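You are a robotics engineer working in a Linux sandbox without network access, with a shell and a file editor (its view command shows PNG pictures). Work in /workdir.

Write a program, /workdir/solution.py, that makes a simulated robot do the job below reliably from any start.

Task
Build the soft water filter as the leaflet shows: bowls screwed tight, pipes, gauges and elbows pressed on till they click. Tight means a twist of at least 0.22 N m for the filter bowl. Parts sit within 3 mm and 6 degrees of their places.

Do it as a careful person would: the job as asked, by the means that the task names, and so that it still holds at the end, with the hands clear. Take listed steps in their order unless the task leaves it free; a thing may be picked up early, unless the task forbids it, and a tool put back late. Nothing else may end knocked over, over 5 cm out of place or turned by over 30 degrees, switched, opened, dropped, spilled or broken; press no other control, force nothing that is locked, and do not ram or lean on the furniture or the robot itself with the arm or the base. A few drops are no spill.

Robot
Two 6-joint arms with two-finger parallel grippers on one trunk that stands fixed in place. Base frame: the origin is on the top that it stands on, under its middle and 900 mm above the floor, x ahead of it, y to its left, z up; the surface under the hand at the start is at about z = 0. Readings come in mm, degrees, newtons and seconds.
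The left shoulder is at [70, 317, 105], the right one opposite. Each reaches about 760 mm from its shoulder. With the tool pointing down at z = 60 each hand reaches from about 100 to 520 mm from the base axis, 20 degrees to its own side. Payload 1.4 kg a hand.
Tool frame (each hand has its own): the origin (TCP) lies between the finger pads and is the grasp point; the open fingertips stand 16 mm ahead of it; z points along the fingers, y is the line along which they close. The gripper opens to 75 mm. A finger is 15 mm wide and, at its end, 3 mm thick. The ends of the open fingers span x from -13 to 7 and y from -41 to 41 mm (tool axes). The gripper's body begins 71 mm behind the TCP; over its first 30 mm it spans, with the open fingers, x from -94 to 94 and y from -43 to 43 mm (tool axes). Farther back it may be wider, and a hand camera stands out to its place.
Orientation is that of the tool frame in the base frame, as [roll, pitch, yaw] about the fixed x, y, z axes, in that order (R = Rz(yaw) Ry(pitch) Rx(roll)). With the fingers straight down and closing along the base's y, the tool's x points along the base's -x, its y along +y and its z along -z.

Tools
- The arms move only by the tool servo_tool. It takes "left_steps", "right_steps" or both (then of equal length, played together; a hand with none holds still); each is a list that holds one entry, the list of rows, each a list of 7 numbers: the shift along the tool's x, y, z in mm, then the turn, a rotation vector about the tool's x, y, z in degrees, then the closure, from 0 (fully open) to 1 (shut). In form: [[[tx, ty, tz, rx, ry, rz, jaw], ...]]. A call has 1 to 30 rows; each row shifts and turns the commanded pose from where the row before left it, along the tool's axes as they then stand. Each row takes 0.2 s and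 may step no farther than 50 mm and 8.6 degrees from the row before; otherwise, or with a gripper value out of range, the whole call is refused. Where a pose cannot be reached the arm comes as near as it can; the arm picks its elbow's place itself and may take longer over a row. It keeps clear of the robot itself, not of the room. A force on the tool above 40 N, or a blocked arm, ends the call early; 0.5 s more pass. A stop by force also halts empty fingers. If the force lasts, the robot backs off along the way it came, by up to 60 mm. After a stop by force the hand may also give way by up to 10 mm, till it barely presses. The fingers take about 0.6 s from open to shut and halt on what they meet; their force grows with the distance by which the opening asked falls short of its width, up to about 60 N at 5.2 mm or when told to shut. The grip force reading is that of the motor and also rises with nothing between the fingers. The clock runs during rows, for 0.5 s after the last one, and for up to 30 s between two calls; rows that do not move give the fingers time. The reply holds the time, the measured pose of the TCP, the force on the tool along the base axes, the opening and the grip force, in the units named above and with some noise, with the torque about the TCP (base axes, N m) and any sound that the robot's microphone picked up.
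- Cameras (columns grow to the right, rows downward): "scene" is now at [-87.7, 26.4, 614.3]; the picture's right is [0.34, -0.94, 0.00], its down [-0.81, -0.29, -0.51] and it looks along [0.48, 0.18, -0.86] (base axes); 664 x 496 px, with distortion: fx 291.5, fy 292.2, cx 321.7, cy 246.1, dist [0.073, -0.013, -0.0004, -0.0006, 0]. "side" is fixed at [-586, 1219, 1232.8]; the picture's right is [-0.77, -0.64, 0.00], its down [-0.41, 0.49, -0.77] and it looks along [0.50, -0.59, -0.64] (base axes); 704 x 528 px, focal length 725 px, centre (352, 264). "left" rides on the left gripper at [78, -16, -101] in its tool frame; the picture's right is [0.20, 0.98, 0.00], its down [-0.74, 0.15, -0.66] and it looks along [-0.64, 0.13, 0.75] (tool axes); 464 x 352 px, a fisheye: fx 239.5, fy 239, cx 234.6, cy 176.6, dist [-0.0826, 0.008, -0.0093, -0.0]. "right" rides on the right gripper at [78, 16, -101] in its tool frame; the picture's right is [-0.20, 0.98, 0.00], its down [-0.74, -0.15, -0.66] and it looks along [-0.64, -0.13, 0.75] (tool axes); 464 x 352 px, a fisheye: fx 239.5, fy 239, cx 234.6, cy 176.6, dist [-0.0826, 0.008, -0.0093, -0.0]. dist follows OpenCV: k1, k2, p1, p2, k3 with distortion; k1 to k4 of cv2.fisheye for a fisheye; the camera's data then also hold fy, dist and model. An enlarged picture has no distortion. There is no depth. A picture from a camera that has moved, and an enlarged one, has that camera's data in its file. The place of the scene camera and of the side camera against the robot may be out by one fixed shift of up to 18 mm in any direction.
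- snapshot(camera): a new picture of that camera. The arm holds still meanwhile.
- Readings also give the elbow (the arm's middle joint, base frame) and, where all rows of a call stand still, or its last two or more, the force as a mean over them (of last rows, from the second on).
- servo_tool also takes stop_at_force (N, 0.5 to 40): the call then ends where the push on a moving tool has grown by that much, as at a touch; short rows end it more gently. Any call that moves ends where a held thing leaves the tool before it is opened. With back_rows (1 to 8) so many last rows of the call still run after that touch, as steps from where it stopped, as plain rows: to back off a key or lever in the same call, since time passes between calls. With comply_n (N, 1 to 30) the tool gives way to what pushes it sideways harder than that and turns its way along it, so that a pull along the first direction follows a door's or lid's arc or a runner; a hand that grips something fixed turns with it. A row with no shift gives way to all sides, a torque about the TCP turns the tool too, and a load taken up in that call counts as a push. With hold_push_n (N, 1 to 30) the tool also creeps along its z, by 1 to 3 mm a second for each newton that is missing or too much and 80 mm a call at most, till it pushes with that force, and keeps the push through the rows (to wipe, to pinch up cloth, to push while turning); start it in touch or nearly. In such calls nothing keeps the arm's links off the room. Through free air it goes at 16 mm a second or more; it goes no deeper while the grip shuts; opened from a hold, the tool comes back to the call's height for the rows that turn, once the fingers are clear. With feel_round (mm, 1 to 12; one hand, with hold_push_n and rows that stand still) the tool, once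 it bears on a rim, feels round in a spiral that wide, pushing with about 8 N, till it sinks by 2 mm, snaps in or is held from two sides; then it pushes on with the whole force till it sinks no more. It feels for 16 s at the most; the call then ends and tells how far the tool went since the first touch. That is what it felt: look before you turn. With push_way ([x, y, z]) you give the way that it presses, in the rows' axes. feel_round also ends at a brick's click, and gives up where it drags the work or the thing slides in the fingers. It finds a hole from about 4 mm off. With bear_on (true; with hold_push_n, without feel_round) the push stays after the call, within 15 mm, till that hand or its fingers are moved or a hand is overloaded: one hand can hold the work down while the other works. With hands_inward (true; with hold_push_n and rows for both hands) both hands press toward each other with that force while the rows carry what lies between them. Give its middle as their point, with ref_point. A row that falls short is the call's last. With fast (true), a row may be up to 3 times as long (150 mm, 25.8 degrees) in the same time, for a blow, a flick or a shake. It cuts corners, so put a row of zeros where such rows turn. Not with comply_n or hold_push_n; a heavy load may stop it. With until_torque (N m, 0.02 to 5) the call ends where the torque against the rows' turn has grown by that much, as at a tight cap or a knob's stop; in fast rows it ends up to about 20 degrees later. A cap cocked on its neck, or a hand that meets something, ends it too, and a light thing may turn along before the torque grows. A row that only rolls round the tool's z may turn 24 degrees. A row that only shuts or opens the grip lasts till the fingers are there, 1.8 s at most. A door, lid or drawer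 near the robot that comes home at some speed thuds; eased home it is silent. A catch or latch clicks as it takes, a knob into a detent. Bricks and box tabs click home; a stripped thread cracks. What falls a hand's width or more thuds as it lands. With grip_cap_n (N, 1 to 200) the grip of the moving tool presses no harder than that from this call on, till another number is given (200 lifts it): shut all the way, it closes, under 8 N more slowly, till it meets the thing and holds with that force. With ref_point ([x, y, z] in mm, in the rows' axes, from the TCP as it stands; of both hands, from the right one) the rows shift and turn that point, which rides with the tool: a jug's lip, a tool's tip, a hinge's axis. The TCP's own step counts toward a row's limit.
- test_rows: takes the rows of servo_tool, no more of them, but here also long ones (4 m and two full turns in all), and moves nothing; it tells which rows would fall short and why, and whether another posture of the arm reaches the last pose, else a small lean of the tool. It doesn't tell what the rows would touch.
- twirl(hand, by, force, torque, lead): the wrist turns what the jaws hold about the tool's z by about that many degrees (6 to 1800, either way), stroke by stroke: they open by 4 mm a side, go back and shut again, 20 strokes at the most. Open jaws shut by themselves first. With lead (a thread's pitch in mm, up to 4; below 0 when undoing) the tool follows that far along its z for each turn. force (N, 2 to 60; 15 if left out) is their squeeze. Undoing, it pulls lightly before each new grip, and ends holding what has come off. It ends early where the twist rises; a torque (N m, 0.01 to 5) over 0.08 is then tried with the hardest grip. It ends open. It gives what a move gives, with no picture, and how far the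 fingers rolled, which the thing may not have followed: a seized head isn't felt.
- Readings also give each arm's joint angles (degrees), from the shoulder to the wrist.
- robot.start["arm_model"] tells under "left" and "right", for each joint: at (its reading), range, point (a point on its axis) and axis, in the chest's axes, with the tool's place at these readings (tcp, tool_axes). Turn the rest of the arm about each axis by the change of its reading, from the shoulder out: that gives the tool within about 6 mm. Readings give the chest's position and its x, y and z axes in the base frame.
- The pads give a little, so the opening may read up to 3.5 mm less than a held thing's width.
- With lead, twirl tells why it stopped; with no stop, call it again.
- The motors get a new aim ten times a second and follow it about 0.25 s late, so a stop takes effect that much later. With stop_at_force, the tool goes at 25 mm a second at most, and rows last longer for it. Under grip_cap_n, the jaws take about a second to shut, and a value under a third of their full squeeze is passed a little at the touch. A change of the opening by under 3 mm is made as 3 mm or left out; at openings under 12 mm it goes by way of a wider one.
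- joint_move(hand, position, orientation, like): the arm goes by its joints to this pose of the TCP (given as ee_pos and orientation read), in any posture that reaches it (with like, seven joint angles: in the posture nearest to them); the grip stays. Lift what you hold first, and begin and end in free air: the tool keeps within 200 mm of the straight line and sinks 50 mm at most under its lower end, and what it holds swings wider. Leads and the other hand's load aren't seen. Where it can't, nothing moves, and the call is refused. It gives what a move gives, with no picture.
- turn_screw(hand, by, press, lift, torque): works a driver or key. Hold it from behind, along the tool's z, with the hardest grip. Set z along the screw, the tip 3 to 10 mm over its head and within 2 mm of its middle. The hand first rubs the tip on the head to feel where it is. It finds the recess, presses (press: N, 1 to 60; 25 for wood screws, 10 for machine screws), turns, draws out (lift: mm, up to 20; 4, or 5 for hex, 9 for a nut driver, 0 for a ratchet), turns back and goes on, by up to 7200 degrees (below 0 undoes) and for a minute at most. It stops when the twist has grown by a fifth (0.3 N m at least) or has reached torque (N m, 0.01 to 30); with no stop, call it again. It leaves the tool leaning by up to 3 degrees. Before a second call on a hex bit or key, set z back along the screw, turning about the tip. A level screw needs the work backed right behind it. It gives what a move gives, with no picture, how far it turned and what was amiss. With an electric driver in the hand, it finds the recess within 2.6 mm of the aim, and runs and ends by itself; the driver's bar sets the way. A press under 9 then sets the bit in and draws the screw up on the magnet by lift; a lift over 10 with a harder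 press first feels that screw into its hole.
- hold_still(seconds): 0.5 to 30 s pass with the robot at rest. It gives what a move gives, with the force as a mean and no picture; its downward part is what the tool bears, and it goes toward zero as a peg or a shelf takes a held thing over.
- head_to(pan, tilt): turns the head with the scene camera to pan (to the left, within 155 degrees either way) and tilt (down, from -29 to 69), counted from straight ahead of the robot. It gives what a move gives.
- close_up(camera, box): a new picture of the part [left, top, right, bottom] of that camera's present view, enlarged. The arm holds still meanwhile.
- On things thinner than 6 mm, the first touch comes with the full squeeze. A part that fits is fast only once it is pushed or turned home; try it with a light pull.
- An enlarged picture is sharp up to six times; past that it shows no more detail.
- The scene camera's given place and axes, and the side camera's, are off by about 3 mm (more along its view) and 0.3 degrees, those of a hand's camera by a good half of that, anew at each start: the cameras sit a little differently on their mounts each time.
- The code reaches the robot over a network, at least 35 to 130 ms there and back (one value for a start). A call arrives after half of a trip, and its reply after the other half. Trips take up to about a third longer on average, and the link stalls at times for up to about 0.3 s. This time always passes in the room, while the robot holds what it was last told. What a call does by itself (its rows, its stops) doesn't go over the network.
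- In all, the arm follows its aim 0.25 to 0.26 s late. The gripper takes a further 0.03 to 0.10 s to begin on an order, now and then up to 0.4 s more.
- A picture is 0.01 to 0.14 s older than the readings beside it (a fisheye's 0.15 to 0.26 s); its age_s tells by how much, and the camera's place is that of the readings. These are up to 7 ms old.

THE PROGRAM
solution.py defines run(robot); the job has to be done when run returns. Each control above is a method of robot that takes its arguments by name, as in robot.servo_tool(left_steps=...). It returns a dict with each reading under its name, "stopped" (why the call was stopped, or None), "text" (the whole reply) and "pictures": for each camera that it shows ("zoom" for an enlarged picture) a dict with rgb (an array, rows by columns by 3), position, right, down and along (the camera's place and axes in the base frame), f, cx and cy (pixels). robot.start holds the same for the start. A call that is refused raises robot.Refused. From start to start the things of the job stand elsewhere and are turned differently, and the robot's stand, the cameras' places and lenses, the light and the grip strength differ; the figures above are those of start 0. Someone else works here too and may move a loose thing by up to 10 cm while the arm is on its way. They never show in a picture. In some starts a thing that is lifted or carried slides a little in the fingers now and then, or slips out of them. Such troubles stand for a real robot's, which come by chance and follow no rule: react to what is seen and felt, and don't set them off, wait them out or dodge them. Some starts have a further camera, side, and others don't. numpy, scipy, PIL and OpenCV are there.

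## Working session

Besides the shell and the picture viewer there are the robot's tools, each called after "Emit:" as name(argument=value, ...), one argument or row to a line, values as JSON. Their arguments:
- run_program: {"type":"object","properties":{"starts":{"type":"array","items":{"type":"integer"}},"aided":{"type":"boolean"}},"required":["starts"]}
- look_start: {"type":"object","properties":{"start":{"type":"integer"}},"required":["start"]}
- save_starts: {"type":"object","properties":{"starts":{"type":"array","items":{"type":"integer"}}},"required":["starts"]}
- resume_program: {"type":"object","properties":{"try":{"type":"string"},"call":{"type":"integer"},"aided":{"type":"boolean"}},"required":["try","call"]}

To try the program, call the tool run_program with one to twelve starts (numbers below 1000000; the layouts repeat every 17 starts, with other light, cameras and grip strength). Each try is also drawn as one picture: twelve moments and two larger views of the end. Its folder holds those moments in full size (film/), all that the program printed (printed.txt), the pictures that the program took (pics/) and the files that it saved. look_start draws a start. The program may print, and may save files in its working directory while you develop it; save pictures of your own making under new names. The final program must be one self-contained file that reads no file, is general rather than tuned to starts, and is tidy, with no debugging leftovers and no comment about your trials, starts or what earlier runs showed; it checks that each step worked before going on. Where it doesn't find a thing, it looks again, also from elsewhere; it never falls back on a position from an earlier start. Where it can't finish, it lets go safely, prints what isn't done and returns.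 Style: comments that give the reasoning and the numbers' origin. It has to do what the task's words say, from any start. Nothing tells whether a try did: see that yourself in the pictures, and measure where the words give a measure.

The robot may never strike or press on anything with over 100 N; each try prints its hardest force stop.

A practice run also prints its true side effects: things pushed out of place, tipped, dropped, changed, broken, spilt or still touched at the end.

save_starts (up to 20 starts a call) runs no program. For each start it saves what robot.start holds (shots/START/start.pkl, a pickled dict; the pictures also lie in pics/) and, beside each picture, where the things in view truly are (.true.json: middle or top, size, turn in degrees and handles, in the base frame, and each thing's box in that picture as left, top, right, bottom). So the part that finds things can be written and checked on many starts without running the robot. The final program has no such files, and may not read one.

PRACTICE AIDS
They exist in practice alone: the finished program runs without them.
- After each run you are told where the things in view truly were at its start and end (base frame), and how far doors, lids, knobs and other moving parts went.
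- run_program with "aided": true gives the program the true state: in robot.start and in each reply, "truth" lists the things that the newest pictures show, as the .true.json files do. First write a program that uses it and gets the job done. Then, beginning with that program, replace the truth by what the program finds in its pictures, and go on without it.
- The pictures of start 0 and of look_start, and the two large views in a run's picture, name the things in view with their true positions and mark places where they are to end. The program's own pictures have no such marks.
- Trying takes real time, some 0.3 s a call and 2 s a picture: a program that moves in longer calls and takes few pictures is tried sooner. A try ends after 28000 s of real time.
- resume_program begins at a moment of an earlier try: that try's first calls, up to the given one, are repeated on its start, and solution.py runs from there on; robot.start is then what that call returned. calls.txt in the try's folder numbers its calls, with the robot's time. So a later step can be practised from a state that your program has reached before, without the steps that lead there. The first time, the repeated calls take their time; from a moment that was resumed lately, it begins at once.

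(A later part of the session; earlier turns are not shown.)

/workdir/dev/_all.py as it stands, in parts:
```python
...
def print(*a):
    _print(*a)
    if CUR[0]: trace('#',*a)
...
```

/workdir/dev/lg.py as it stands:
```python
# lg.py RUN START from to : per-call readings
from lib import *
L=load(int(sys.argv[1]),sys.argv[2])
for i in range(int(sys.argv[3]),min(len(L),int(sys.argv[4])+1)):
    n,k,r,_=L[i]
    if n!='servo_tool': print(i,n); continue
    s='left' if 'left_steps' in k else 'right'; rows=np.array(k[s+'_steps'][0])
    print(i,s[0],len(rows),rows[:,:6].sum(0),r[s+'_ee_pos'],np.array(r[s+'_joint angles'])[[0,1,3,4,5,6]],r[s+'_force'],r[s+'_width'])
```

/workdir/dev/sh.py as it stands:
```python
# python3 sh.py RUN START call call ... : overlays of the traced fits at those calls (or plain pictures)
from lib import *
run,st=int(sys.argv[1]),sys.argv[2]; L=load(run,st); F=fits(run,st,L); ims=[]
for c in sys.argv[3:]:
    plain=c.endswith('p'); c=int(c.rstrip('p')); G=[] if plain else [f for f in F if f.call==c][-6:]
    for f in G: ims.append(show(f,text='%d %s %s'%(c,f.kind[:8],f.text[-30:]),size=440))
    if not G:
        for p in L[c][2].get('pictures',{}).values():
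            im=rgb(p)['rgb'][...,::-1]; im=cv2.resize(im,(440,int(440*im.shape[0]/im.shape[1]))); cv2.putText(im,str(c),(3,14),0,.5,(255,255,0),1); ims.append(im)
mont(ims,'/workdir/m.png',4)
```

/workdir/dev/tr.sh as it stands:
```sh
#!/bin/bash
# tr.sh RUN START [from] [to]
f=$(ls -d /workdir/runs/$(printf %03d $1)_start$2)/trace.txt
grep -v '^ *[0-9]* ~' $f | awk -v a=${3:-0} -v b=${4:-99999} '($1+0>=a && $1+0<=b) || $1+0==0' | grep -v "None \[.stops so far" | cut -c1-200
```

```bash
cd /workdir; sed -n 860,1330p /tmp/rel.py
```

```text
        return slope @ self.covariance @ slope.T

    def slack(self, slide, swivel):
        """The covariance of what is held, which may slide and swivel between the pads."""
        tool = self.tool
        axes = lever((tool @ self.held)[:3, 3] - apply(tool, (0, 0, 10))) @ np.kron(np.eye(2), tool[:3, :3])
        return axes @ np.diag(np.square([slide, 0.6, slide, 1, swivel, 1 + swivel / 5])) @ axes.T

    def learn(self, fit, true_frame, leeway=0.0):
        """Corrects the errors by a fit of something whose pose is known to within a covariance."""
        slope = self.sensitivity(true_frame[:3, 3])
        doubt = slope @ self.covariance @ slope.T + leeway
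        gain = self.covariance @ slope.T @ np.linalg.inv(doubt)
        self.errors = self.errors + gain @ difference(true_frame, fit.frame)
        left = np.linalg.inv(np.linalg.inv(doubt) + fit.information)
        self.covariance = self.covariance - gain @ (doubt - left) @ gain.T

    def take_reading(self, tool, joints):
        """Sharpens joint readings (to 0.1 degree) by the tool's pose (to 0.1 mm)."""
        guess, pivots, axes = self.chain(joints)
        weights = np.array([0.5, 0.5, 0.5, 1, 1, 1])
        slope = self.jacobian(guess[:3, 3], pivots, axes) * weights[:, None]
        joints = joints + np.linalg.solve(slope.T @ slope + 0.3 * np.eye(6),
                                          slope.T @ (difference(tool, guess) * weights))
        moved = joints - self.joints
        keep = np.ones(len(self.errors))
        keep[self.REST] = np.exp(-np.abs(moved).max() / 15 - 0.02)
        self.errors = self.errors * keep
        self.covariance = self.covariance * np.outer(keep, keep) + np.diag((1 - keep ** 2) * self.PRIOR ** 2)
        self.joints, self.lag = joints, self.lag - moved

    def view(self, points=None, border=0.0):
        """A view from the hand: the whole picture, or one enlarged to just hold the points."""
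        for _ in range(3):
            before = self.tool
            picture = take_picture(self.robot, self.side, View(self.lens, before @ self.mount), points, border)
            self.take_reading(camera_pose(picture) @ inverse(self.read_mount), self.joints)
            # A picture is older than its reading, so it only counts once the arm has stopped creeping.
            if np.linalg.norm((self.tool - before)[:3, 3]) < 1.2:
                break
        return View(picture, self.tool @ self.mount, self.balance)

    def find_mount(self):
        """Corrects the camera's given place, some 2 mm off, by the open fingers."""
        view = View(self.view(apply(self.tool, FINGERTIPS.rows[:, :3]), 10).picture, self.read_mount)
        fit = Fit(view, FINGERTIPS, np.eye(4), spread(2, 2.5, 0.05, 0.05))
        if fit.support > 0.6:
            self.mount = inverse(fit.frame) @ self.read_mount

    # ----- motion

    @property
    def width(self):
        return self.reading[self.side + "_width"]

    @property
    def twist(self):
        """The torque on the tool about the vertical."""
        return self.reading[self.side + "_wrist_torque"][2]

    def send(self, rows, aims, **options):
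        """Plays rows. aims: the commanded joint angles before the first of them and after each."""
        try:
            reply = self.robot.servo_tool(**{self.side + "_steps": [rows]}, **options)
        except self.robot.Refused as refusal:
            raise Trouble(f"the {self.side} arm refused a move: {refusal}")
        roll, pitch, yaw = reply[self.side + "_orientation"]
        rotation = turn(yaw * UP) @ turn(pitch * Y_AXIS) @ turn(roll * X_AXIS)
        # A row that falls short is the call's last, and the command stays near the row before it.
        short = re.search(r"row (\d+): .*short by ([\d.]+) mm", reply["text"])
        played, shortfall = (int(short[1]) - 1, float(short[2])) if short else (len(rows), 0)
        self.reading, self.lag = reply, aims[played] - self.joints
        self.clicks += "snap" in reply["text"] or "click" in reply["text"]
        self.take_reading(pose(reply[self.side + "_ee_pos"], rotation),
                          np.array(reply[self.side + "_joint angles"])[self.JOINTS])
        pushing = np.linalg.norm(reply[self.side + "_force"]) > 6  # friction alone reads less
        if "commanded pose is now the measured one" in reply["text"] or short and not pushing:
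            self.lag = np.zeros(6)
        if reply["stopped"] or shortfall + np.abs(rows)[played + 1:, :3].sum() > 6:
            raise Trouble(f"the {self.side} arm was stopped: {reply['stopped'] or 'out of reach'}")

    def command(self, aims, pause=0):
        """Plays commanded joint angles, one set a row, and then rests for some rows."""
        closure = 1 - self.opening / self.FULL_OPENING
        rows = [self.joints + self.lag]
        for aim in [*aims, *[aims[-1]] * pause]:
            # A row may be 50 mm and 8.6 degrees long.
            step = difference(self.chain(aim)[0], self.chain(rows[-1])[0])
            count = int(max(np.linalg.norm(step[:3]) / 45, np.linalg.norm(step[3:]) / 8)) + 1
            rows += list(np.linspace(rows[-1], aim, count + 1)[1:])
        for first in range(0, len(rows) - 1, 30):
            batch = rows[first:first + 31]
            frames = [self.chain(aim)[0] for aim in batch]
            steps = [inverse(before) @ after for before, after in zip(frames, frames[1:])]
            self.send([np.r_[step[:3, 3], angle_vector(step[:3, :3]), closure].tolist() for step in steps], batch)

    def follow(self, path, speed=25.0, stretch=0.0, pause=2, free=False):
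        """Moves along a list of joint readings, at most `speed` mm a row, easing in and out.

        Each joint is aimed past its goal by its friction, and by the stretch of a push.
        The pause lets the arm settle, since a picture is up to 0.26 s old.
        free: nothing is touched on the way.
        """
        path = np.array([self.joints, *path])
        frames = [self.chain(joints)[0] for joints in path]
        steps = np.array([difference(after, before) for before, after in zip(frames, frames[1:])])
        sizes = np.maximum(np.linalg.norm(steps[:, :3], axis=1), 5 * np.linalg.norm(steps[:, 3:], axis=1))
        marks = np.r_[0, np.cumsum(sizes + 1e-6)]
        strain = self.lag - self.lag.clip(-self.FRICTION, self.FRICTION)
        count = int(np.ceil(1.5 * marks[-1] / speed + np.abs(stretch - strain).max() / 2))
        shares = np.linspace(0, 1, count + 1)
        shares = shares ** 2 * (3 - 2 * shares)
        goals = np.array([np.interp(shares * marks[-1], marks, column) for column in path.T]).T
        drag, aims = np.zeros(6), []
        for share, before, goal in zip(shares[1:], goals, goals[1:]):
            # A joint stops within 0.15 degrees of its goal, so one that is within 0.1 is left at rest.
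            drag = (drag + (goal - before) / 0.1).clip(-1, 1)
            aims.append(goal + drag * self.FRICTION + (1 - share) * strain + share * stretch)
        self.command(np.clip(aims, self.limits[:, 0], self.limits[:, 1]), pause)
        if free:
            # The lag is a sum over all rows so far, and drifts. In free air it is known: a joint
            # that has just slid lags by its friction, and one that sticks by no more.
            slid = (self.joints - path[0]) * drag > 0.1
            known = np.where(slid, np.sign(drag) * self.FRICTION, self.lag.clip(-self.FRICTION, self.FRICTION))
            self.lag = self.lag + np.where(slid, 0.2, 0.5) * (known - self.lag).clip(-1, 1)

    def line(self, goal):
        """Joint readings along the straight way to a pose, as far as the limits let the arm follow."""
        step = difference(goal, self.tool)
        count = int(max(np.linalg.norm(step[:3]) / 12, np.linalg.norm(step[3:]) / 5)) + 1
        path = [self.joints]
        for number in range(1, count + 1):
            path.append(self.nearest(nudged(self.tool, step * number / count), path[-1], 1, 0.7))
        return path[1:]

    def move(self, goal, speed=20.0, force=0.0, free=False):
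        """One straight move, ending in a downward push along the axis of what is held."""
        path = self.line(goal)
        point = np.zeros(3) if self.held is None else self.held[:3, 3]
        self.follow(path, speed, self.stretch(path[-1], force, point), free=free)

    def settle(self, goal, tolerance=0.7, tries=5):
        """Moves to a pose, and corrects till the mouth of what is held is over its place."""
        point = np.eye(4) if self.held is None else self.held
        for number in range(1, tries + 4):
            self.move(goal, 12, free=True)
            miss = difference(goal @ point, self.tool @ point)
            if np.linalg.norm(miss * (1, 1, 0.5, 0.4, 0.4, 0.4)) < tolerance:
                return
            if number >= tries and np.linalg.norm(miss[:3]) < 4:
                return
        raise Trouble(f"the {self.side} hand does not get to its place")

    def set_fingers(self, opening, force=200):
        self.opening = float(np.clip(opening, 0, self.FULL_OPENING))
        row = [0.] * 6 + [1 - self.opening / self.FULL_OPENING]
        self.send([row] * 4, [self.joints + self.lag] * 5, grip_cap_n=force)


def take_picture(robot, camera, whole, points=None, border=0.0):
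    """A snapshot, or a close-up of the points and a border (mm); `whole` is the camera's view."""
    if points is None:
        return robot.snapshot(camera=camera)["pictures"][camera]
    pixels = whole.project(points)
    scale = whole.picture["f"] / np.linalg.norm(points - whole.frame[:3, 3], axis=1).min()
    low, high = pixels.min(0) - border * scale, pixels.max(0) + border * scale
    half = np.maximum(high - low, whole.size.max() / 6) / 2  # no sharper beyond six times
    middle = ((low + high) / 2).clip(20, whole.size - 20)
    corners = np.r_[(middle - half).clip(min=0), (middle + half).clip(max=whole.size)]
    return robot.close_up(camera=camera, box=corners.round().astype(int).tolist())["pictures"]["zoom"]


# ---------------------------------------------------------------------------
# The bench: what is where
# ---------------------------------------------------------------------------

class Seat:
    """A part's place on the block; `entry` is the height at which its mouth meets its guide."""

    def __init__(self, name, kind, place, entry, spin=0):
        self.name, self.kind, self.entry = name, kind, entry
        self.local = pose(place, turn(spin * UP))
        # Push fits take 6 to 30 N; rings, cartridges and bowls only have to be set down.
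        self.force = 0 if kind in ("ring", "bowl") or kind.endswith("cartridge") else 32
        self.part = self.plan = None
        self.fast = False  # whether the part has clicked home or is screwed tight
        self.done, self.twists, self.tries, self.cost = False, [], 0, 0.0
        # The part may be turned by any multiple of this. A gauge is round, but is to read from the front.
        self.period = 360 if kind == "gauge" else SHAPES[kind].period

    def letting_go(self, grip, held):
        """The tool's pose in the seat's frame when the fingers open."""
        return grip.over @ inverse(held)


class Spot(Seat):
    """A free place on the board, where a part can be put aside.

    lean: how it is to rest there. It is let go `short` degrees from that, and drops the rest.
    """

    def __init__(self, kind, local, cost, lean=0, short=0, period=0):
        super().__init__("free spot", kind, (0, 0, 0), 0)
        self.local, self.cost, self.force, self.period = local, cost, 0, period
        self.rest, self.askew = SHAPES[kind].rest(lean), SHAPES[kind].rest(lean + short)

    def letting_go(self, grip, held):
        tool = self.askew @ inverse(held)
        fingers = finger_frames(tool, grip.width + 10)
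        lowest = min(apply(frame, FINGER_SOLIDS[0].points)[:, 2].min() for frame in fingers)
        return raised(tool, max(0, 1.5 - lowest))  # fingers that pass a ring must not meet the board


THREAD = 7.7  # a bowl that is set on its neck stands this far over its seat


def leaflet():
    """The seats in the leaflet's order. Tall parts go on from the far end, past no neighbours."""
    stages = list(zip(("sediment", "carbon", "resin"), BLOCK.NECKS))
    nipples, stud = BLOCK.NIPPLES, BLOCK.NIPPLE_HEIGHT
    bowl_entry = SHAPES["resin cartridge"].height
    return ([Seat(f"{name} sealing ring", "ring", neck, 7) for name, neck in stages]
            + [Seat(f"{name} cartridge", f"{name} cartridge", neck, BLOCK.SPIGOT_HEIGHT)
               for name, neck in stages[::-1]]
            + [Seat(f"{name} bowl", "bowl", neck + 5 * UP, bowl_entry - 5) for name, neck in stages[::-1]]
            + [Seat("first link pipe", "link pipe", (nipples[2] + nipples[3]) / 2, stud),
               Seat("second link pipe", "link pipe", (nipples[4] + nipples[5]) / 2, stud),
               Seat("inlet gauge", "gauge", nipples[1], stud),
               Seat("outlet gauge", "gauge", nipples[6], stud),
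               Seat("inlet elbow", "inlet elbow", nipples[0], stud),
               Seat("outlet elbow", "outlet elbow", nipples[7], stud, spin=180)])


class Part:
    """A part as it was last seen. resting: it stands level, at a known height.

    One that has fallen or been moved may lean on anything.
    """

    def __init__(self, kind, frame, resting=True):
        self.kind, self.shape, self.frame, self.resting = kind, SHAPES[kind], frame, resting

    @property
    def top(self):
        return apply(self.frame, self.shape.corners)[:, 2].max()

    @property
    def bottom(self):
        return apply(self.frame, self.shape.skin)[:, 2].min()

    @property
    def middle(self):
        return apply(self.frame, self.shape.middle)

    @property
    def lean(self):
        """The nearest of the turns about y at which it can rest."""
        return max((0, *self.shape.leans), key=lambda lean: turn(lean * Y_AXIS)[2] @ self.frame[2, :3])

    @property
    def fallen(self):
        return abs(self.lean) > 45

    def turned(self, step):
        """Its poses when it is turned in steps about the vertical, as far as they look different."""
        centre = pose(apply(self.frame, self.shape.fallen_look[1].mean(0)) if self.lean else self.frame[:3, 3])
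        period = 360 if self.lean % 180 else self.shape.period
        return [spun(centre, spin) @ inverse(centre) @ self.frame for spin in range(0, period or 1, step)]

    def leeway(self, shift, spin):
        """The covariance of its pose, when its middle is known to within a shift."""
        if self.resting:
            return spread(shift, 0.8, 0.5, spin)
        carried = lever(self.frame[:3, 3] - self.middle)
        return carried @ spread(shift, shift, 2 * shift, spin) @ carried.T

    def move_to(self, seen):
        """Takes over a measured pose. A tilt of under 4 degrees from a way to rest is taken for noise."""
        self.frame = seen
        level = facing(seen) @ turn(self.lean * Y_AXIS)
        if self.resting or np.linalg.norm(angle_vector(level.T @ seen[:3, :3])) < 4:
            self.frame = pose(self.middle - level @ self.shape.middle, level)


class Bench:
    """The block, the parts found so far and the two arms. Its frame is the scene camera's, made level."""

    def __init__(self, robot):
        self.robot, self.seats, self.parts, self.racks = robot, leaflet(), [], []
        self.arms = [Arm(robot, side) for side in ("left", "right")]
        self.block = self.scene = self.area = self.kit = self.last_lost = None
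        self.pegs = []  # where the push-fit parts stood at first
        self.block_astray = self.block_checked = False
        self.scene_error, self.scene_balance = np.eye(4), np.ones(3)

    @property
    def board(self):
        return self.block[2, 3] - BLOCK.THICKNESS

    @property
    def begun(self):
        """Whether stock has been taken; until then, no part can have fallen."""
        return self.area is not None

    def place_of(self, seat):
        return self.block @ seat.local

    def loose(self, kind=None):
        """The parts that are neither held nor on their seats."""
        busy = [seat.part for seat in self.seats] + [arm.part for arm in self.arms]
        return [part for part in self.parts if part not in busy and kind in (None, part.kind)]

    def missing(self, kind):
        return sum(seat.kind == kind for seat in self.seats) - sum(part.kind == kind for part in self.parts)

    def forget(self, part):
        self.parts.remove(part)
        self.last_lost = part
        for seat in self.seats:
            if seat.part is part:
                seat.part, seat.fast, seat.done = None, False, False

    def mark_area(self):
        """Notes the kit's outline, under which the board is sure to lie, and that with the arms' feet."""
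        self.pegs = [part.middle for seat in self.seats if seat.force for part in self.loose(seat.kind)]
        points = [apply(self.block, BLOCK.slab.points)]
        points += [apply(part.frame, part.shape.corners) for part in self.parts]
        feet = [arm.base + 150 * circle(8) for arm in self.arms]
        self.kit, self.area = (ConvexHull(np.vstack(group)[:, :2]).equations for group in (points, points + feet))

    def spots(self, part, seat):
        """Where a part could stand meanwhile: roomy places that are handy for the seat's nearer arm."""
        base = min((arm.base for arm in self.arms), key=lambda base: np.linalg.norm(base - self.place_of(seat)[:3, 3]))
        things = np.vstack([apply(self.block, BLOCK.skin), *self.pegs, *(apply(rack, RACK) for rack in self.racks),
                            *(apply(other.frame, other.shape.skin) for other in self.parts if other is not part)])
        spots = []
        for x, y in itertools.product(range(-120, 150, 30), range(-450, 451, 30)):
            local = pose((x, y, -BLOCK.THICKNESS))
            place = (self.block @ local)[:3, 3]
            if not self.over_block(place) and outside(self.kit, place) < -30:
                room = np.linalg.norm((things - place)[:, :2], axis=1).min()
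                if room > (65 if part.fallen else 45):  # a bowl, with 15 mm to spare
                    cost = ((np.linalg.norm(place - base) - 320) / 80) ** 2 + (max(0, 80 - room) / 25) ** 2
                    spots.append(Spot(part.kind, local, cost))
        return sorted(spots, key=lambda spot: spot.cost)

    def bodies(self, without=None):
        """All that may hide a thing, as (pose, solids) pairs."""
        result = [] if without is BLOCK else [(self.block, BLOCK.solids)]
        for arm in self.arms:
            result += finger_solids(arm.tool, arm.width + 1)
            if arm.part:
                arm.part.frame = arm.tool @ arm.held
        return result + [(part.frame, part.shape.solids) for part in self.parts
                         if part is not without and part.shape.opaque]

    # ----- the scene camera

    def scene_view(self, points=None, border=0.0):
        picture = take_picture(self.robot, "scene", self.scene, points, border)
        view = View(picture, self.scene_error @ camera_pose(picture), self.scene_balance)
        if points is None:
            self.scene = view
        return view

    def find_block(self):
        """Seeks the block all over the scene picture. Gives its pose, or None."""
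        view = self.scene_view()
        # Its top lies about 40 mm over the surface that the robot stands on.
        rests = [pose(40 * UP, turn(angle * UP)) for angle in range(-90, 90, 6)]
        spots = Ground(view, (50, -650), (750, 800), cell=5).spots("white", BLOCK.core, rests, 300)[:6]
        guesses = [spun(spot, flip) for spot in spots for flip in (0, 180)] + [self.block] * self.begun
        fits = [Fit(view, BLOCK, guess, spread(10, 8, 0.3, 3), self.riders(guess)) for guess in guesses]
        best = max(fits, key=lambda fit: fit.support * fit.seen, default=None)
        if best is None or best.support < 0.65:
            return None
        near = self.scene_view(apply(best.frame, BLOCK.slab.points), 15)
        fit = Fit(near, BLOCK, best.frame, spread(3, 4, 0.3, 1), self.riders(best.frame))
        self.scene_balance = white_balance(near, fit.frame, fit.bodies)
        return fit.frame if fit.support > 0.6 else None

    def riders(self, block):
        """What sits on the block and hides it, if the block has this pose."""
        return [(block @ inverse(self.block) @ seat.part.frame, seat.part.shape.solids)
                for seat in self.seats if seat.part and seat.part.shape.opaque]

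    def anchor(self, seen):
        """Fixes the bench's frame: the block is level, whatever tilt the scene camera gave it.

        If the block is later found elsewhere, what sits on it goes along.
        """
        block = pose(seen[:3, 3], turn(heading(seen[:3, 0]) * UP))
        if self.block is None:
            self.block, self.scene_error = block, block @ inverse(seen)
        elif np.abs(difference(block, self.block)[[0, 1, 5]] * (1, 1, 3)).max() > 3:
            block[2, 3] = self.block[2, 3]
            for seat in self.seats:
                if seat.part:
                    seat.part.frame = block @ inverse(self.block) @ seat.part.frame
            for arm in self.arms:
                arm.covariance[Arm.BASE, Arm.BASE] += spread(3, 0, 0, 0.3)
            self.block = block

    # ----- the hand cameras

    def sight_block(self, arm, vital=True):
        """Corrects the arm by a picture of the block. Gives the view in which it showed, or None.

        vital: the hand is about to work on the block, so it must not be missing from a clear view.
        """
        if not View(arm.lens, arm.tool @ arm.mount).shows(apply(self.block, BLOCK.NIPPLES + BLOCK.NECKS)).any():
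            return None
        view = arm.view()
        doubt = arm.doubt(self.block[:3, 3]) + spread(0.5, 0.5, 0.1, 0.2)
        for widening in (1, 2, 4, 8):
            fit = Fit(view, BLOCK, self.block, widening * doubt, self.bodies(BLOCK))
            if fit.support > 0.75 and fit.count > 20 * widening:
                # A calibrated arm errs by up to 3 mm and 0.4 degrees; for more, the head has to look.
                off = lever((arm.tool - self.block)[:3, 3]) @ difference(fit.frame, self.block)
                if vital and not self.block_checked and max(np.linalg.norm(off[:2]) / 4.5, abs(off[5]) / 0.8) > 1:
                    break
                self.block_checked &= not vital
                arm.learn(fit, self.block)
                return View(view.picture, arm.tool @ arm.mount, arm.balance)
            if fit.seen < 0.15:
                return None
        if vital:
            self.block_astray = True
            raise Trouble("the block is not where it was")
        return None

    def close_view(self, arm, part, border=8.0):
        return arm.view(apply(part.frame, part.shape.corners), border)

    # ----- finding parts

    def rests(self, kind, lean, on_block):
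        """The poses in which a part may rest at a lean, with its middle over the origin."""
        shape = SHAPES[kind]
        spins = range(0, 360 if lean % 180 else shape.period or 1, 20)
        heights = (BLOCK.THICKNESS,) if on_block else (0, RACK_HEIGHT) if kind == "ring" else (0,)
        return [spun(pose((self.board + height) * UP, self.block[:3, :3]), spin) @ shape.rest(lean)
                for height in heights for spin in spins]

    def candidates(self, view):
        """The missing parts that the view may show, as (rating, part)."""
        ground = Ground(view, self.block[:2, 3] - (240, 620), self.block[:2, 3] + (260, 620))
        found = []
        for kind in filter(self.missing, SHAPES):
            shape = SHAPES[kind]
            ways = itertools.product((0, *shape.leans), (False, True)) if self.begun else [(0, False)]
            for lean, on_block in ways:
                colour, core = shape.fallen_look if lean else shape.look
                spots = ground.spots(colour, core, self.rests(kind, lean, on_block), 3 * shape.radius)
                parts = [Part(kind, spot, resting=not self.begun) for spot in spots]
                parts = [part for part in parts if not self.taken(part)
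                         and (self.over_block(part.middle) if on_block else self.grounded(part, view))]
                found += [self.rated(part, view) for part in parts[:self.missing(kind) + 2]]
        return found

    def rated(self, part, view):
        """How well the view bears out a supposed part, and the part as it fits best."""
        bodies, rated = self.bodies(), []
        for frame in part.turned(30):  # its colour tells little about which way it points
            guess = Part(part.kind, frame, part.resting)
            leeway = guess.leeway(3, 10) + spread(0, 3 if part.kind == "ring" else 0.6, 0.5, 0)
            fit = Fit(view, part.shape, frame, leeway, bodies)
            guess.move_to(fit.frame)
            # A lying part has more ways to fit by chance, so it has to make the better case.
            rating = fit.quality * min(1, fit.seen / 0.8) ** 0.5 * (0.88 if part.lean else 1)
            rated.append((0 if self.sunk(guess) else rating, guess))
```

```bash
cd /workdir/dev; python3 - <<'E'
import cv2,numpy as np
a=cv2.imread('/workdir/runs/037_start82/film/00_0s.png');b=cv2.imread('/workdir/runs/037_start82/film/06_745s.png');c=cv2.imread('/workdir/runs/037_start82/film/11_2063s.png');d=cv2.imread('/workdir/runs/037_start82/film/08_1335s.png')
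print(a.shape)
h,w=a.shape[:2]
ims=[cv2.resize(i[:int(h*.5),int(w*.05):int(w*.45)],None,fx=2,fy=2) for i in (a,b,d,c)]
cv2.imwrite('/workdir/m1.png',np.vstack([np.hstack(ims[:2]),np.hstack(ims[2:])]))
E
python3 lg.py 37 82 623 645; python3 sh.py 37 82 626p 627p 628p 629p 630p 633p 636p; grep -n "SEAT" /workdir/runs/037_start82/trace.txt
```

```text
(400, 640, 3)
623 close_up
624 l 5 [ -3.5   0.4 -35.    0.    0.2  -0.2] [366.5, 181.6, 163.6] [ 23.5  16.7  75.6  83.1  85.1 -38.8] [-1.0, 0.3, -1.4] 66.6
625 l 30 [  37.7  331.5   91.8  -45.5  -28.3 -100. ] [444.3, 562.2, 143.8] [-32.1  12.2  95.7  27.4  98.7   9.8] [0.8, 0.1, 1.4] 66.6
626 l 5 [ 5.1  0.1  4.9  0.  -0.   0. ] [444.6, 562.8, 136.6] [-32.2  12.5  97.1  25.8  98.7   9.8] [-0.7, -0.8, 0.6] 66.6
627 l 4 [0. 0. 0. 0. 0. 0.] [444.0, 563.0, 135.5] [-32.2  12.5  97.2  25.8  98.7   9.8] [0.1, -0.4, 0.3] 72.5
628 close_up
629 l 5 [11.1  2.1  8.7  0.4  0.2  0.5] [441.4, 564.1, 121.5] [-32.5  12.5 100.5  22.4  98.5   9.6] [0.2, -0.6, 0.2] 72.5
630 close_up
631 l 6 [18.9 -0.8 18.3  0.  -0.   0.2] [442.0, 564.5, 95.3] [-32.6  13.7 105.1  16.4  98.4   9.3] [0.8, 0.4, 1.1] 72.5
632 l 4 [0. 0. 0. 0. 0. 0.] [442.5, 564.3, 94.4] [-32.5  13.7 105.3  16.   98.4   9.3] [-0.4, -0.5, 2.4] 52.6
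633 close_up
634 l 4 [-25.1  -1.4 -20.8   0.2  -1.5  -0.3] [440.0, 561.3, 105.7] [-32.4  13.4 102.4  20.9  98.4   9.3] [0.4, 0.4, -2.1] 52.6
635 l 26 [  77.1 -222.  -206.3   32.     1.7   32.5] [359.5, 269.2, 216.1] [  7.3 -21.3 109.2  48.4  93.9   5.7] [0.7, -0.8, -0.1] 52.5
636 close_up
637 l 4 [ 9.5  2.  14.2 -0.5  1.3 -0.9] [362.0, 270.4, 204.5] [  6.8 -21.1 111.5  46.3  93.8   5.8] [-0.1, -0.8, 0.0] 52.5
638 l 3 [-2.4 -0.8 -4.5 -0.  -1.1  0.2] [361.9, 269.9, 204.6] [  7.  -21.1 111.5  46.3  93.9   5.8] [0.3, 0.4, -0.1] 52.5
639 l 3 [-2.2 -0.3 -0.6  0.2 -0.5 -0.2] [363.1, 269.4, 206.5] [  7.  -21.4 111.6  45.8  93.8   6. ] [0.1, -0.6, -0.4] 52.5
640 close_up
641 l 6 [8.2 1.2 7.8 0.2 0.3 0.3] [362.2, 270.1, 195.4] [  6.9 -21.8 114.3  43.9  93.8   6. ] [0.9, 0.1, 0.5] 52.5
642 l 12 [36.6 -0.  37.3  0.1 -0.   0.2] [363.6, 270.1, 146.5] [  6.8 -23.  126.4  32.5  93.6   5.6] [-3.5, -0.2, 1.7] 52.4
643 close_up
644 snapshot
645 l 4 [ 6.3  2.9  2.9 -0.7  2.8 -0.3] [363.7, 270.6, 146.0] [  6.8 -22.8 126.3  32.7  93.7   5.6] [-5.2, 0.1, 1.8] 52.4
325:  41  SEAT sediment sealing ring left [ 347.4 -161.    24.9] pitch 30 yaw -45.0 30.1 cost 0.52 1.6 2.6
346:  77  SEAT carbon sealing ring right [ 347.6 -246.    24.9] pitch 38 yaw 15.0 60.1 cost 1.1 1.6 2.7
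369: 110  SEAT resin sealing ring right [ 447.8 -245.9   24.9] pitch 38 yaw 15.0 -269.9 cost 1.1 1.6 2.9
390: 141  SEAT resin cartridge left [357.2 389.6  17.7] pitch 15 yaw 15.0 -29.9 cost 0.01 0.00 0.00
413: 175  SEAT carbon cartridge left [355.5 562.2  20.8] pitch 8 yaw 0.21 -14.9 cost 0.03 2.3 0.00
432: 205  SEAT sediment cartridge left [356.3 473.8  18.2] pitch 15 yaw 30.1 0.08 cost 0.01 0.00 0.00
456: 240  SEAT resin bowl left [450.6 476.6  20. ] pitch 30 yaw 0.06 -29.9 cost 0.52 0.59 0.15
593: 438  SEAT carbon bowl left [450.8 388.4  18.9] pitch 30 yaw 0.09 -29.9 cost 0.52 0.59 0.12
723: 624  SEAT sediment bowl left [452.4 560.   20.3] pitch 45 yaw 45.1 0.08 cost 1.7 1.5 0.15
845: 799  SEAT first link pipe left [256.7 395.9  17.6] pitch 22 yaw 0.11 0.08 cost 0.16 0.12 1.8
873: 834  SEAT second link pipe right [ 447.8 -156.1   18.1] pitch 38 yaw 0.61 0.08 cost 1.1 0.07 1.6
902: 867  SEAT inlet gauge left [ 257.4 -166.1   18.1] pitch 38 yaw -44.9 -44.9 cost 1.1 0.04 0.47
930: 906  SEAT outlet gauge left [256.3 473.3  18.1] pitch 38 yaw 45.2 45.1 cost 1.1 0.25 0.98
953: 941  SEAT free spot left [254.9 547.5  19.7] pitch 45 yaw -269.9 30.1 cost 1.7 0.45 0.00
961: 963  SEAT inlet elbow left [342.8 444.3  17.9] pitch 8 yaw 30.0 -269.9 cost 0.03 0.00 1.9
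1045:1082  SEAT outlet elbow right [ 257.3 -236.1   17.9] pitch 15 yaw -268.1 -269.9 cost 0.01 0.66 1.4
```

View /workdir/m1.png

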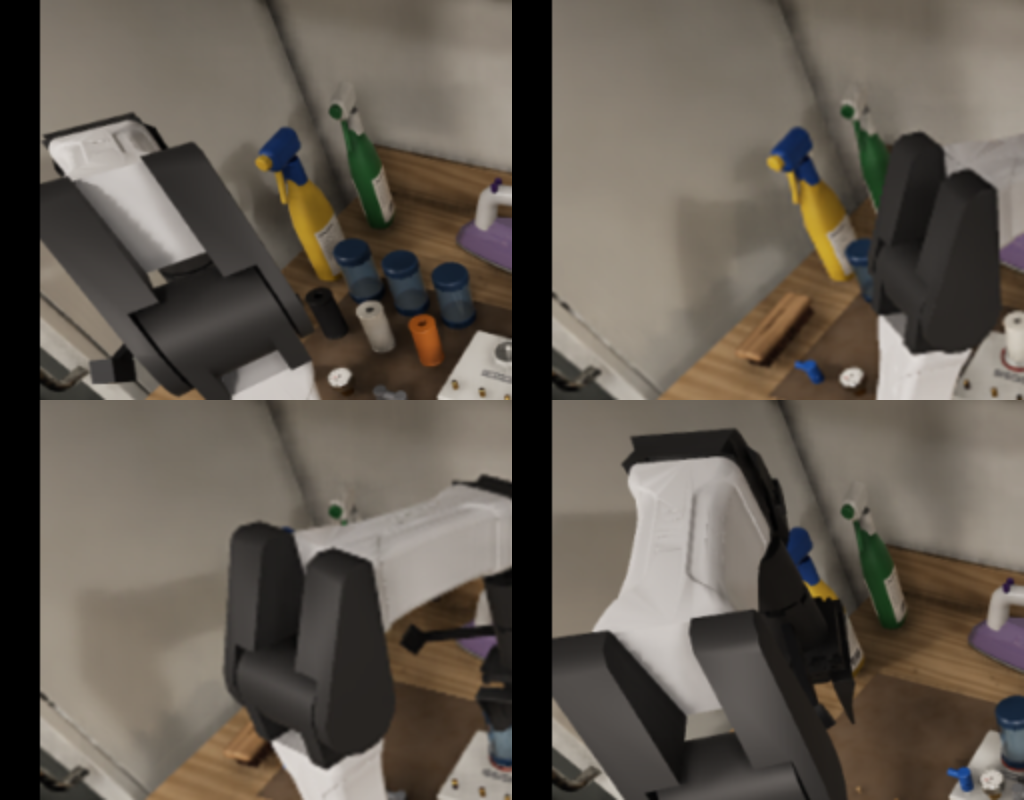

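View /workdir/m.png

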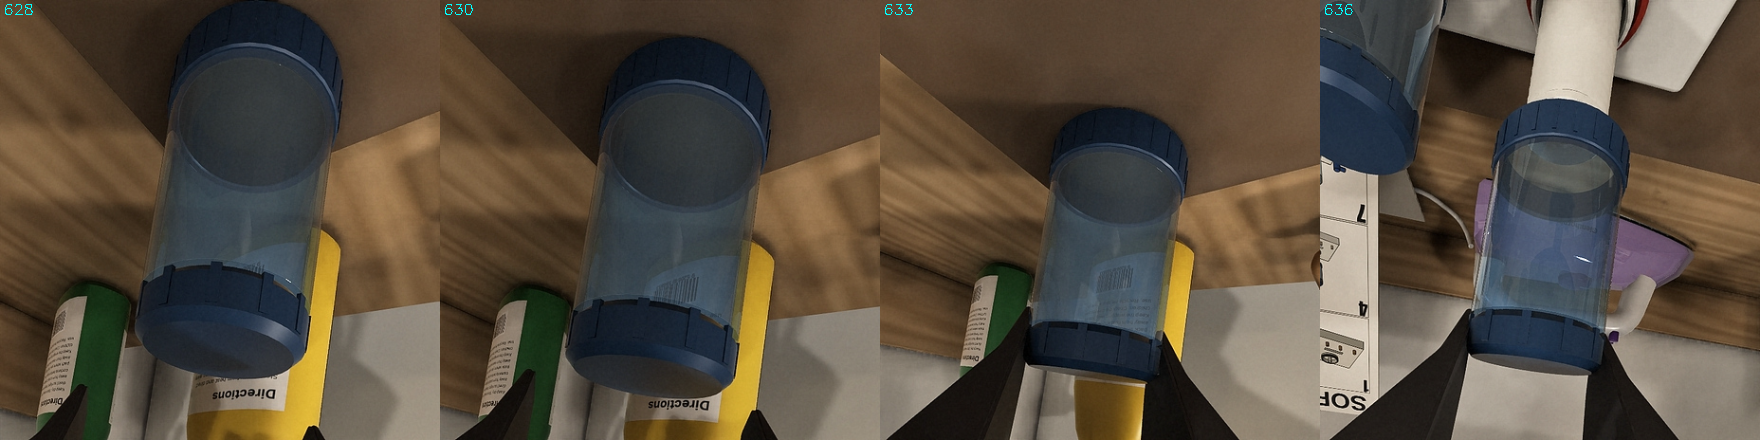

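```bash
cd /workdir/dev; ./tr.sh 37 82 940 1085
```

```text
 940    review [ 0.2 -0.1 -0.3] 0.08 0.00 s0.97 c0.89 v1.00 q0.90 n151
 941    checkpoint inlet elbow 941
 941  SEAT free spot left [254.9 547.5  19.7] pitch 45 yaw -269.9 30.1 cost 1.7 0.45 0.00
 944    inspect inlet elbow [-0.3 -1.6 -0.5  0.4  0.3  0.6] [254.6 545.9  19.2] s0.98 c0.73 v1.00 q0.79 n101
 947    inspect inlet elbow [ 0.4 -0.2  0.2 -0.3  0.2 -6.8] [255.4 545.7  19.7] s0.99 c0.53 v1.00 q0.66 n106
 952    gripped 16.6 58.5
 953    held inlet elbow [-0.6 -1.5 -0.2 -0.3  0.2 -0. ] [16.4  0.2 23.5] s1.00 c0.50 v0.57 q0.65 n50
 956    held inlet elbow [-0.3 -0.3 -0.1  0.4 -0.3 -0. ] [16.8  0.2 23.3] s1.00 c0.74 v0.59 q0.82 n52
 963  SEAT inlet elbow left [342.8 444.3  17.9] pitch 8 yaw 30.0 -269.9 cost 0.03 0.00 1.9
 966    inspect inlet elbow [ 1.5  0.2  1.4  0.3 -0.4  6.6] [344.2 444.6  19.3] s0.98 c0.97 v1.00 q0.96 n124
 968    inspect inlet elbow [-0.2  0.4  0.4  0.4 -0.3  0.1] [343.4 444.6  18.9] s0.99 c0.89 v1.00 q0.92 n125
 970    gripped 16.9 58.2
 971    held inlet elbow [-0.4  0.3  0.   0.4 -0.  -0.1] [ 5.6  0.2 29.9] s0.95 c0.47 v0.54 q0.60 n63
 974    held inlet elbow [-0.  -0.1  0.1  0.1 -0.  -0.2] [ 5.7  0.2 29.8] s0.97 c0.58 v0.54 q0.68 n64
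 975    block left [ 1.6  0.8 -0.5  0.1 -0.1 -0.1] s1.00 c0.75 v0.16 q0.26 n85
 975    offset [-1.5  0.2 19.9]
 979    held inlet elbow [ 0.1 -0.   0.1  0.  -0.2  0.1] [ 5.8  0.1 29.7] s0.98 c0.50 v0.54 q0.64 n65
 980    block left [ 0.4  0.5  0.3  0.1 -0.1  0.1] s1.00 c0.58 v0.12 q0.17 n67
 980    offset [-0.5  0.5 -1.2]
 981    entered 13.6 14.4 [-0.5, 1.1, 11.1]
 984    held inlet elbow [-0.1 -0.   0.1  0.   0.   0.1] [ 5.8  0.2 29.6] s0.98 c0.50 v0.54 q0.64 n65
 985    block left [ 0.1  0.1  0.   0.  -0.  -0.1] s1.00 c0.57 v0.12 q0.16 n63
 985    offset [-1.1  1.  -0.9]
 992    held inlet elbow [-0. -0. -0.  0.  0. -0.] [ 5.8  0.2 29.6] s0.97 c0.48 v0.54 q0.62 n65
 993    block left [ 0.4  0.5 -0.2  0.1 -0.   0.1] s1.00 c0.60 v0.12 q0.17 n63
 993    offset [0.6 1.4 0.1]
 996    held inlet elbow [-0.   0.   0.   0.   0.  -0.1] [ 5.8  0.2 29.6] s0.98 c0.48 v0.53 q0.62 n64
 997    block left [ 0.1  0.2 -0.   0.  -0.   0. ] s1.00 c0.64 v0.12 q0.17 n63
 997    offset [0.6 1.4 0.3]
1000    held inlet elbow [ 0.   0.  -0.  -0.  -0.   0.2] [ 5.8  0.2 29.6] s0.99 c0.49 v0.54 q0.64 n66
1001    block left [ 0.2  0.1  0.   0.  -0.  -0. ] s0.98 c0.63 v0.12 q0.17 n62
1001    offset [0.5 1.4 0.1]
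1003    entered 13.6 14.5 [-0.9, 0.1, 8.6]
1005    held inlet elbow [ 0.1  0.  -0.1 -0.  -0.  -0.2] [ 5.8  0.1 29.6] s0.97 c0.48 v0.54 q0.61 n64
1006    block left [ 0.   0.   0.2  0.  -0.   0.1] s1.00 c0.53 v0.11 q0.15 n62
1006    offset [-0.8  1.2 -1.2]
1008    held inlet elbow [-0.1 -0.   0.1 -0.  -0.   0. ] [ 5.8  0.2 29.6] s0.97 c0.47 v0.54 q0.61 n64
1009    block left [ 0.2 -0.5 -0.4 -0.1  0.  -0.2] s1.00 c0.56 v0.12 q0.16 n63
1009    offset [0.3 1.1 0.6]
1012    held inlet elbow [ 0.1  0.  -0.1 -0.  -0.  -0.1] [ 5.8  0.1 29.6] s0.98 c0.49 v0.54 q0.64 n65
1013    block left [ 0.2  0.5  0.2  0.1 -0.1  0.1] s1.00 c0.64 v0.12 q0.18 n66
1013    offset [ 0.3  0.8 -0.5]
1014    entered 13.6 14.6 [-0.1, 0.9, 9.2]
1017    held inlet elbow [-0.1 -0.1  0.1  0.   0.   0.1] [ 5.8  0.1 29.5] s0.97 c0.48 v0.54 q0.61 n64
1018    block left [ 0.2  0.8  0.1  0.1 -0.1  0.1] s1.00 c0.65 v0.12 q0.18 n65
1018    offset [ 0.2  1.2 -1.5]
1023    held inlet elbow [ 0.  0. -0. -0.  0. -0.] [ 5.8  0.1 29.5] s1.00 c0.52 v0.54 q0.67 n66
1024    block left [ 0.4 -0.5 -0.1 -0.1 -0.  -0.1] s1.00 c0.65 v0.11 q0.17 n61
1024    offset [ 0.4  1.6 -0. ]
1027    held inlet elbow [ 0.   0.  -0.1  0.   0.  -0. ] [ 5.8  0.1 29.7] s0.98 c0.51 v0.54 q0.65 n65
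1028    block left [ 0.  -0.4 -0.3 -0.1  0.  -0.1] s1.00 c0.57 v0.11 q0.16 n62
1028    offset [-0.1  1.2  0.2]
1030    held inlet elbow [-0.  -0.   0.1  0.  -0.   0.1] [ 5.8  0.1 29.6] s0.98 c0.52 v0.54 q0.66 n65
1031    block left [ 0.3 -0.1  0.1  0.1 -0.  -0. ] s1.00 c0.60 v0.12 q0.17 n64
1031    offset [-0.   0.4  0.1]
1033    entered 13.6 14.8 [-0.7, -0.2, 9.7]
1035    held inlet elbow [ 0.   0.  -0.1 -0.   0.  -0. ] [ 5.8  0.1 29.7] s0.97 c0.47 v0.54 q0.61 n64
1036    block left [ 0.4  0.1  0.4  0.1 -0.1 -0. ] s0.98 c0.56 v0.12 q0.16 n64
1036    offset [ 1.4 -0.2  1.2]
1040    held inlet elbow [-0.  -0.   0.1 -0.  -0.  -0. ] [ 5.8  0.2 29.6] s0.98 c0.51 v0.54 q0.65 n65
1041    block left [-0.1  0.7 -0.   0.1 -0.   0.1] s1.00 c0.64 v0.12 q0.18 n67
1041    offset [ 0.2 -0.5  0.1]
1043    entered 13.6 14.4 [0.9, 0.1, 9.8]
1045    held inlet elbow [ 0.1  0.  -0.1  0.  -0.  -0. ] [ 5.8  0.1 29.6] s0.98 c0.46 v0.54 q0.61 n65
1046    block left [ 0.4 -0.   0.1 -0.  -0.   0. ] s1.00 c0.59 v0.11 q0.16 n60
1046    offset [-0.   1.9 -1. ]
1052    held inlet elbow [-0.  -0.   0.1  0.  -0.   0. ] [ 5.8  0.1 29.5] s0.98 c0.51 v0.54 q0.65 n65
1053    block left [ 0.1 -0.7 -0.4 -0.1  0.  -0.1] s1.00 c0.60 v0.10 q0.15 n57
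1053    offset [-0.2  1.7 -0.6]
1055    held inlet elbow [ 0.1  0.  -0.1 -0.1  0.  -0.1] [ 5.8  0.1 29.6] s0.98 c0.51 v0.54 q0.65 n65
1056    block left [ 0.2  0.2  0.3  0.  -0.  -0.1] s1.00 c0.55 v0.12 q0.16 n64
1056    offset [-0.1  1.  -0.2]
1059    entered 13.6 14.3 [-0.8, 1.6, 9.7]
1061    held inlet elbow [-0.1 -0.   0.1 -0.  -0.  -0.1] [ 5.8  0.2 29.5] s0.97 c0.47 v0.54 q0.61 n64
1062    block left [ 0.4  0.1  0.1  0.  -0.1  0.1] s1.00 c0.61 v0.12 q0.18 n67
1062    offset [-0.9  0.7  1.1]
1064    held inlet elbow [ 0.1  0.  -0.1  0.1 -0.   0.1] [ 5.8  0.1 29.6] s0.97 c0.46 v0.54 q0.60 n64
1065    block left [-0.2 -0.  -0.3  0.1  0.  -0.1] s1.00 c0.57 v0.12 q0.16 n64
1065    offset [0.9 0.7 0.2]
1068    held inlet elbow [-0.  -0.   0.1 -0.   0.   0. ] [ 5.8  0.1 29.5] s0.97 c0.48 v0.54 q0.62 n64
1069    block left [ 0.2  0.1  0.2  0.1 -0.1  0. ] s1.00 c0.58 v0.12 q0.16 n64
1069    offset [-0.2  0.3 -0.2]
1073    entered 13.6 6.3 [0.5, -0.1, 0.3]
1074    lowered 0 [ 0.3 -0.1  2.3] [0.5, -0.5, 3.5]
1075    pressed 8 [-0.1 -0.   1.5] [0.9, -0.4, 10.2] 16.9
1076     ! servo_tool None ['heard: snap']
1076    pressed 12 [-0.5 -0.1  0.3] [-0.4, -1.1, 14.0] 16.9
1080    block left [ 0.7  0.5  0.2  0.1 -0.1 -0. ] s1.00 c0.61 v0.11 q0.16 n61
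1081    review [0.1 0.  0.5] 0.70 0.13 s0.99 c0.70 v0.87 q0.78 n110
1082    checkpoint outlet elbow 1082
1082  SEAT outlet elbow right [ 257.3 -236.1   17.9] pitch 15 yaw -268.1 -269.9 cost 0.01 0.66 1.4
```

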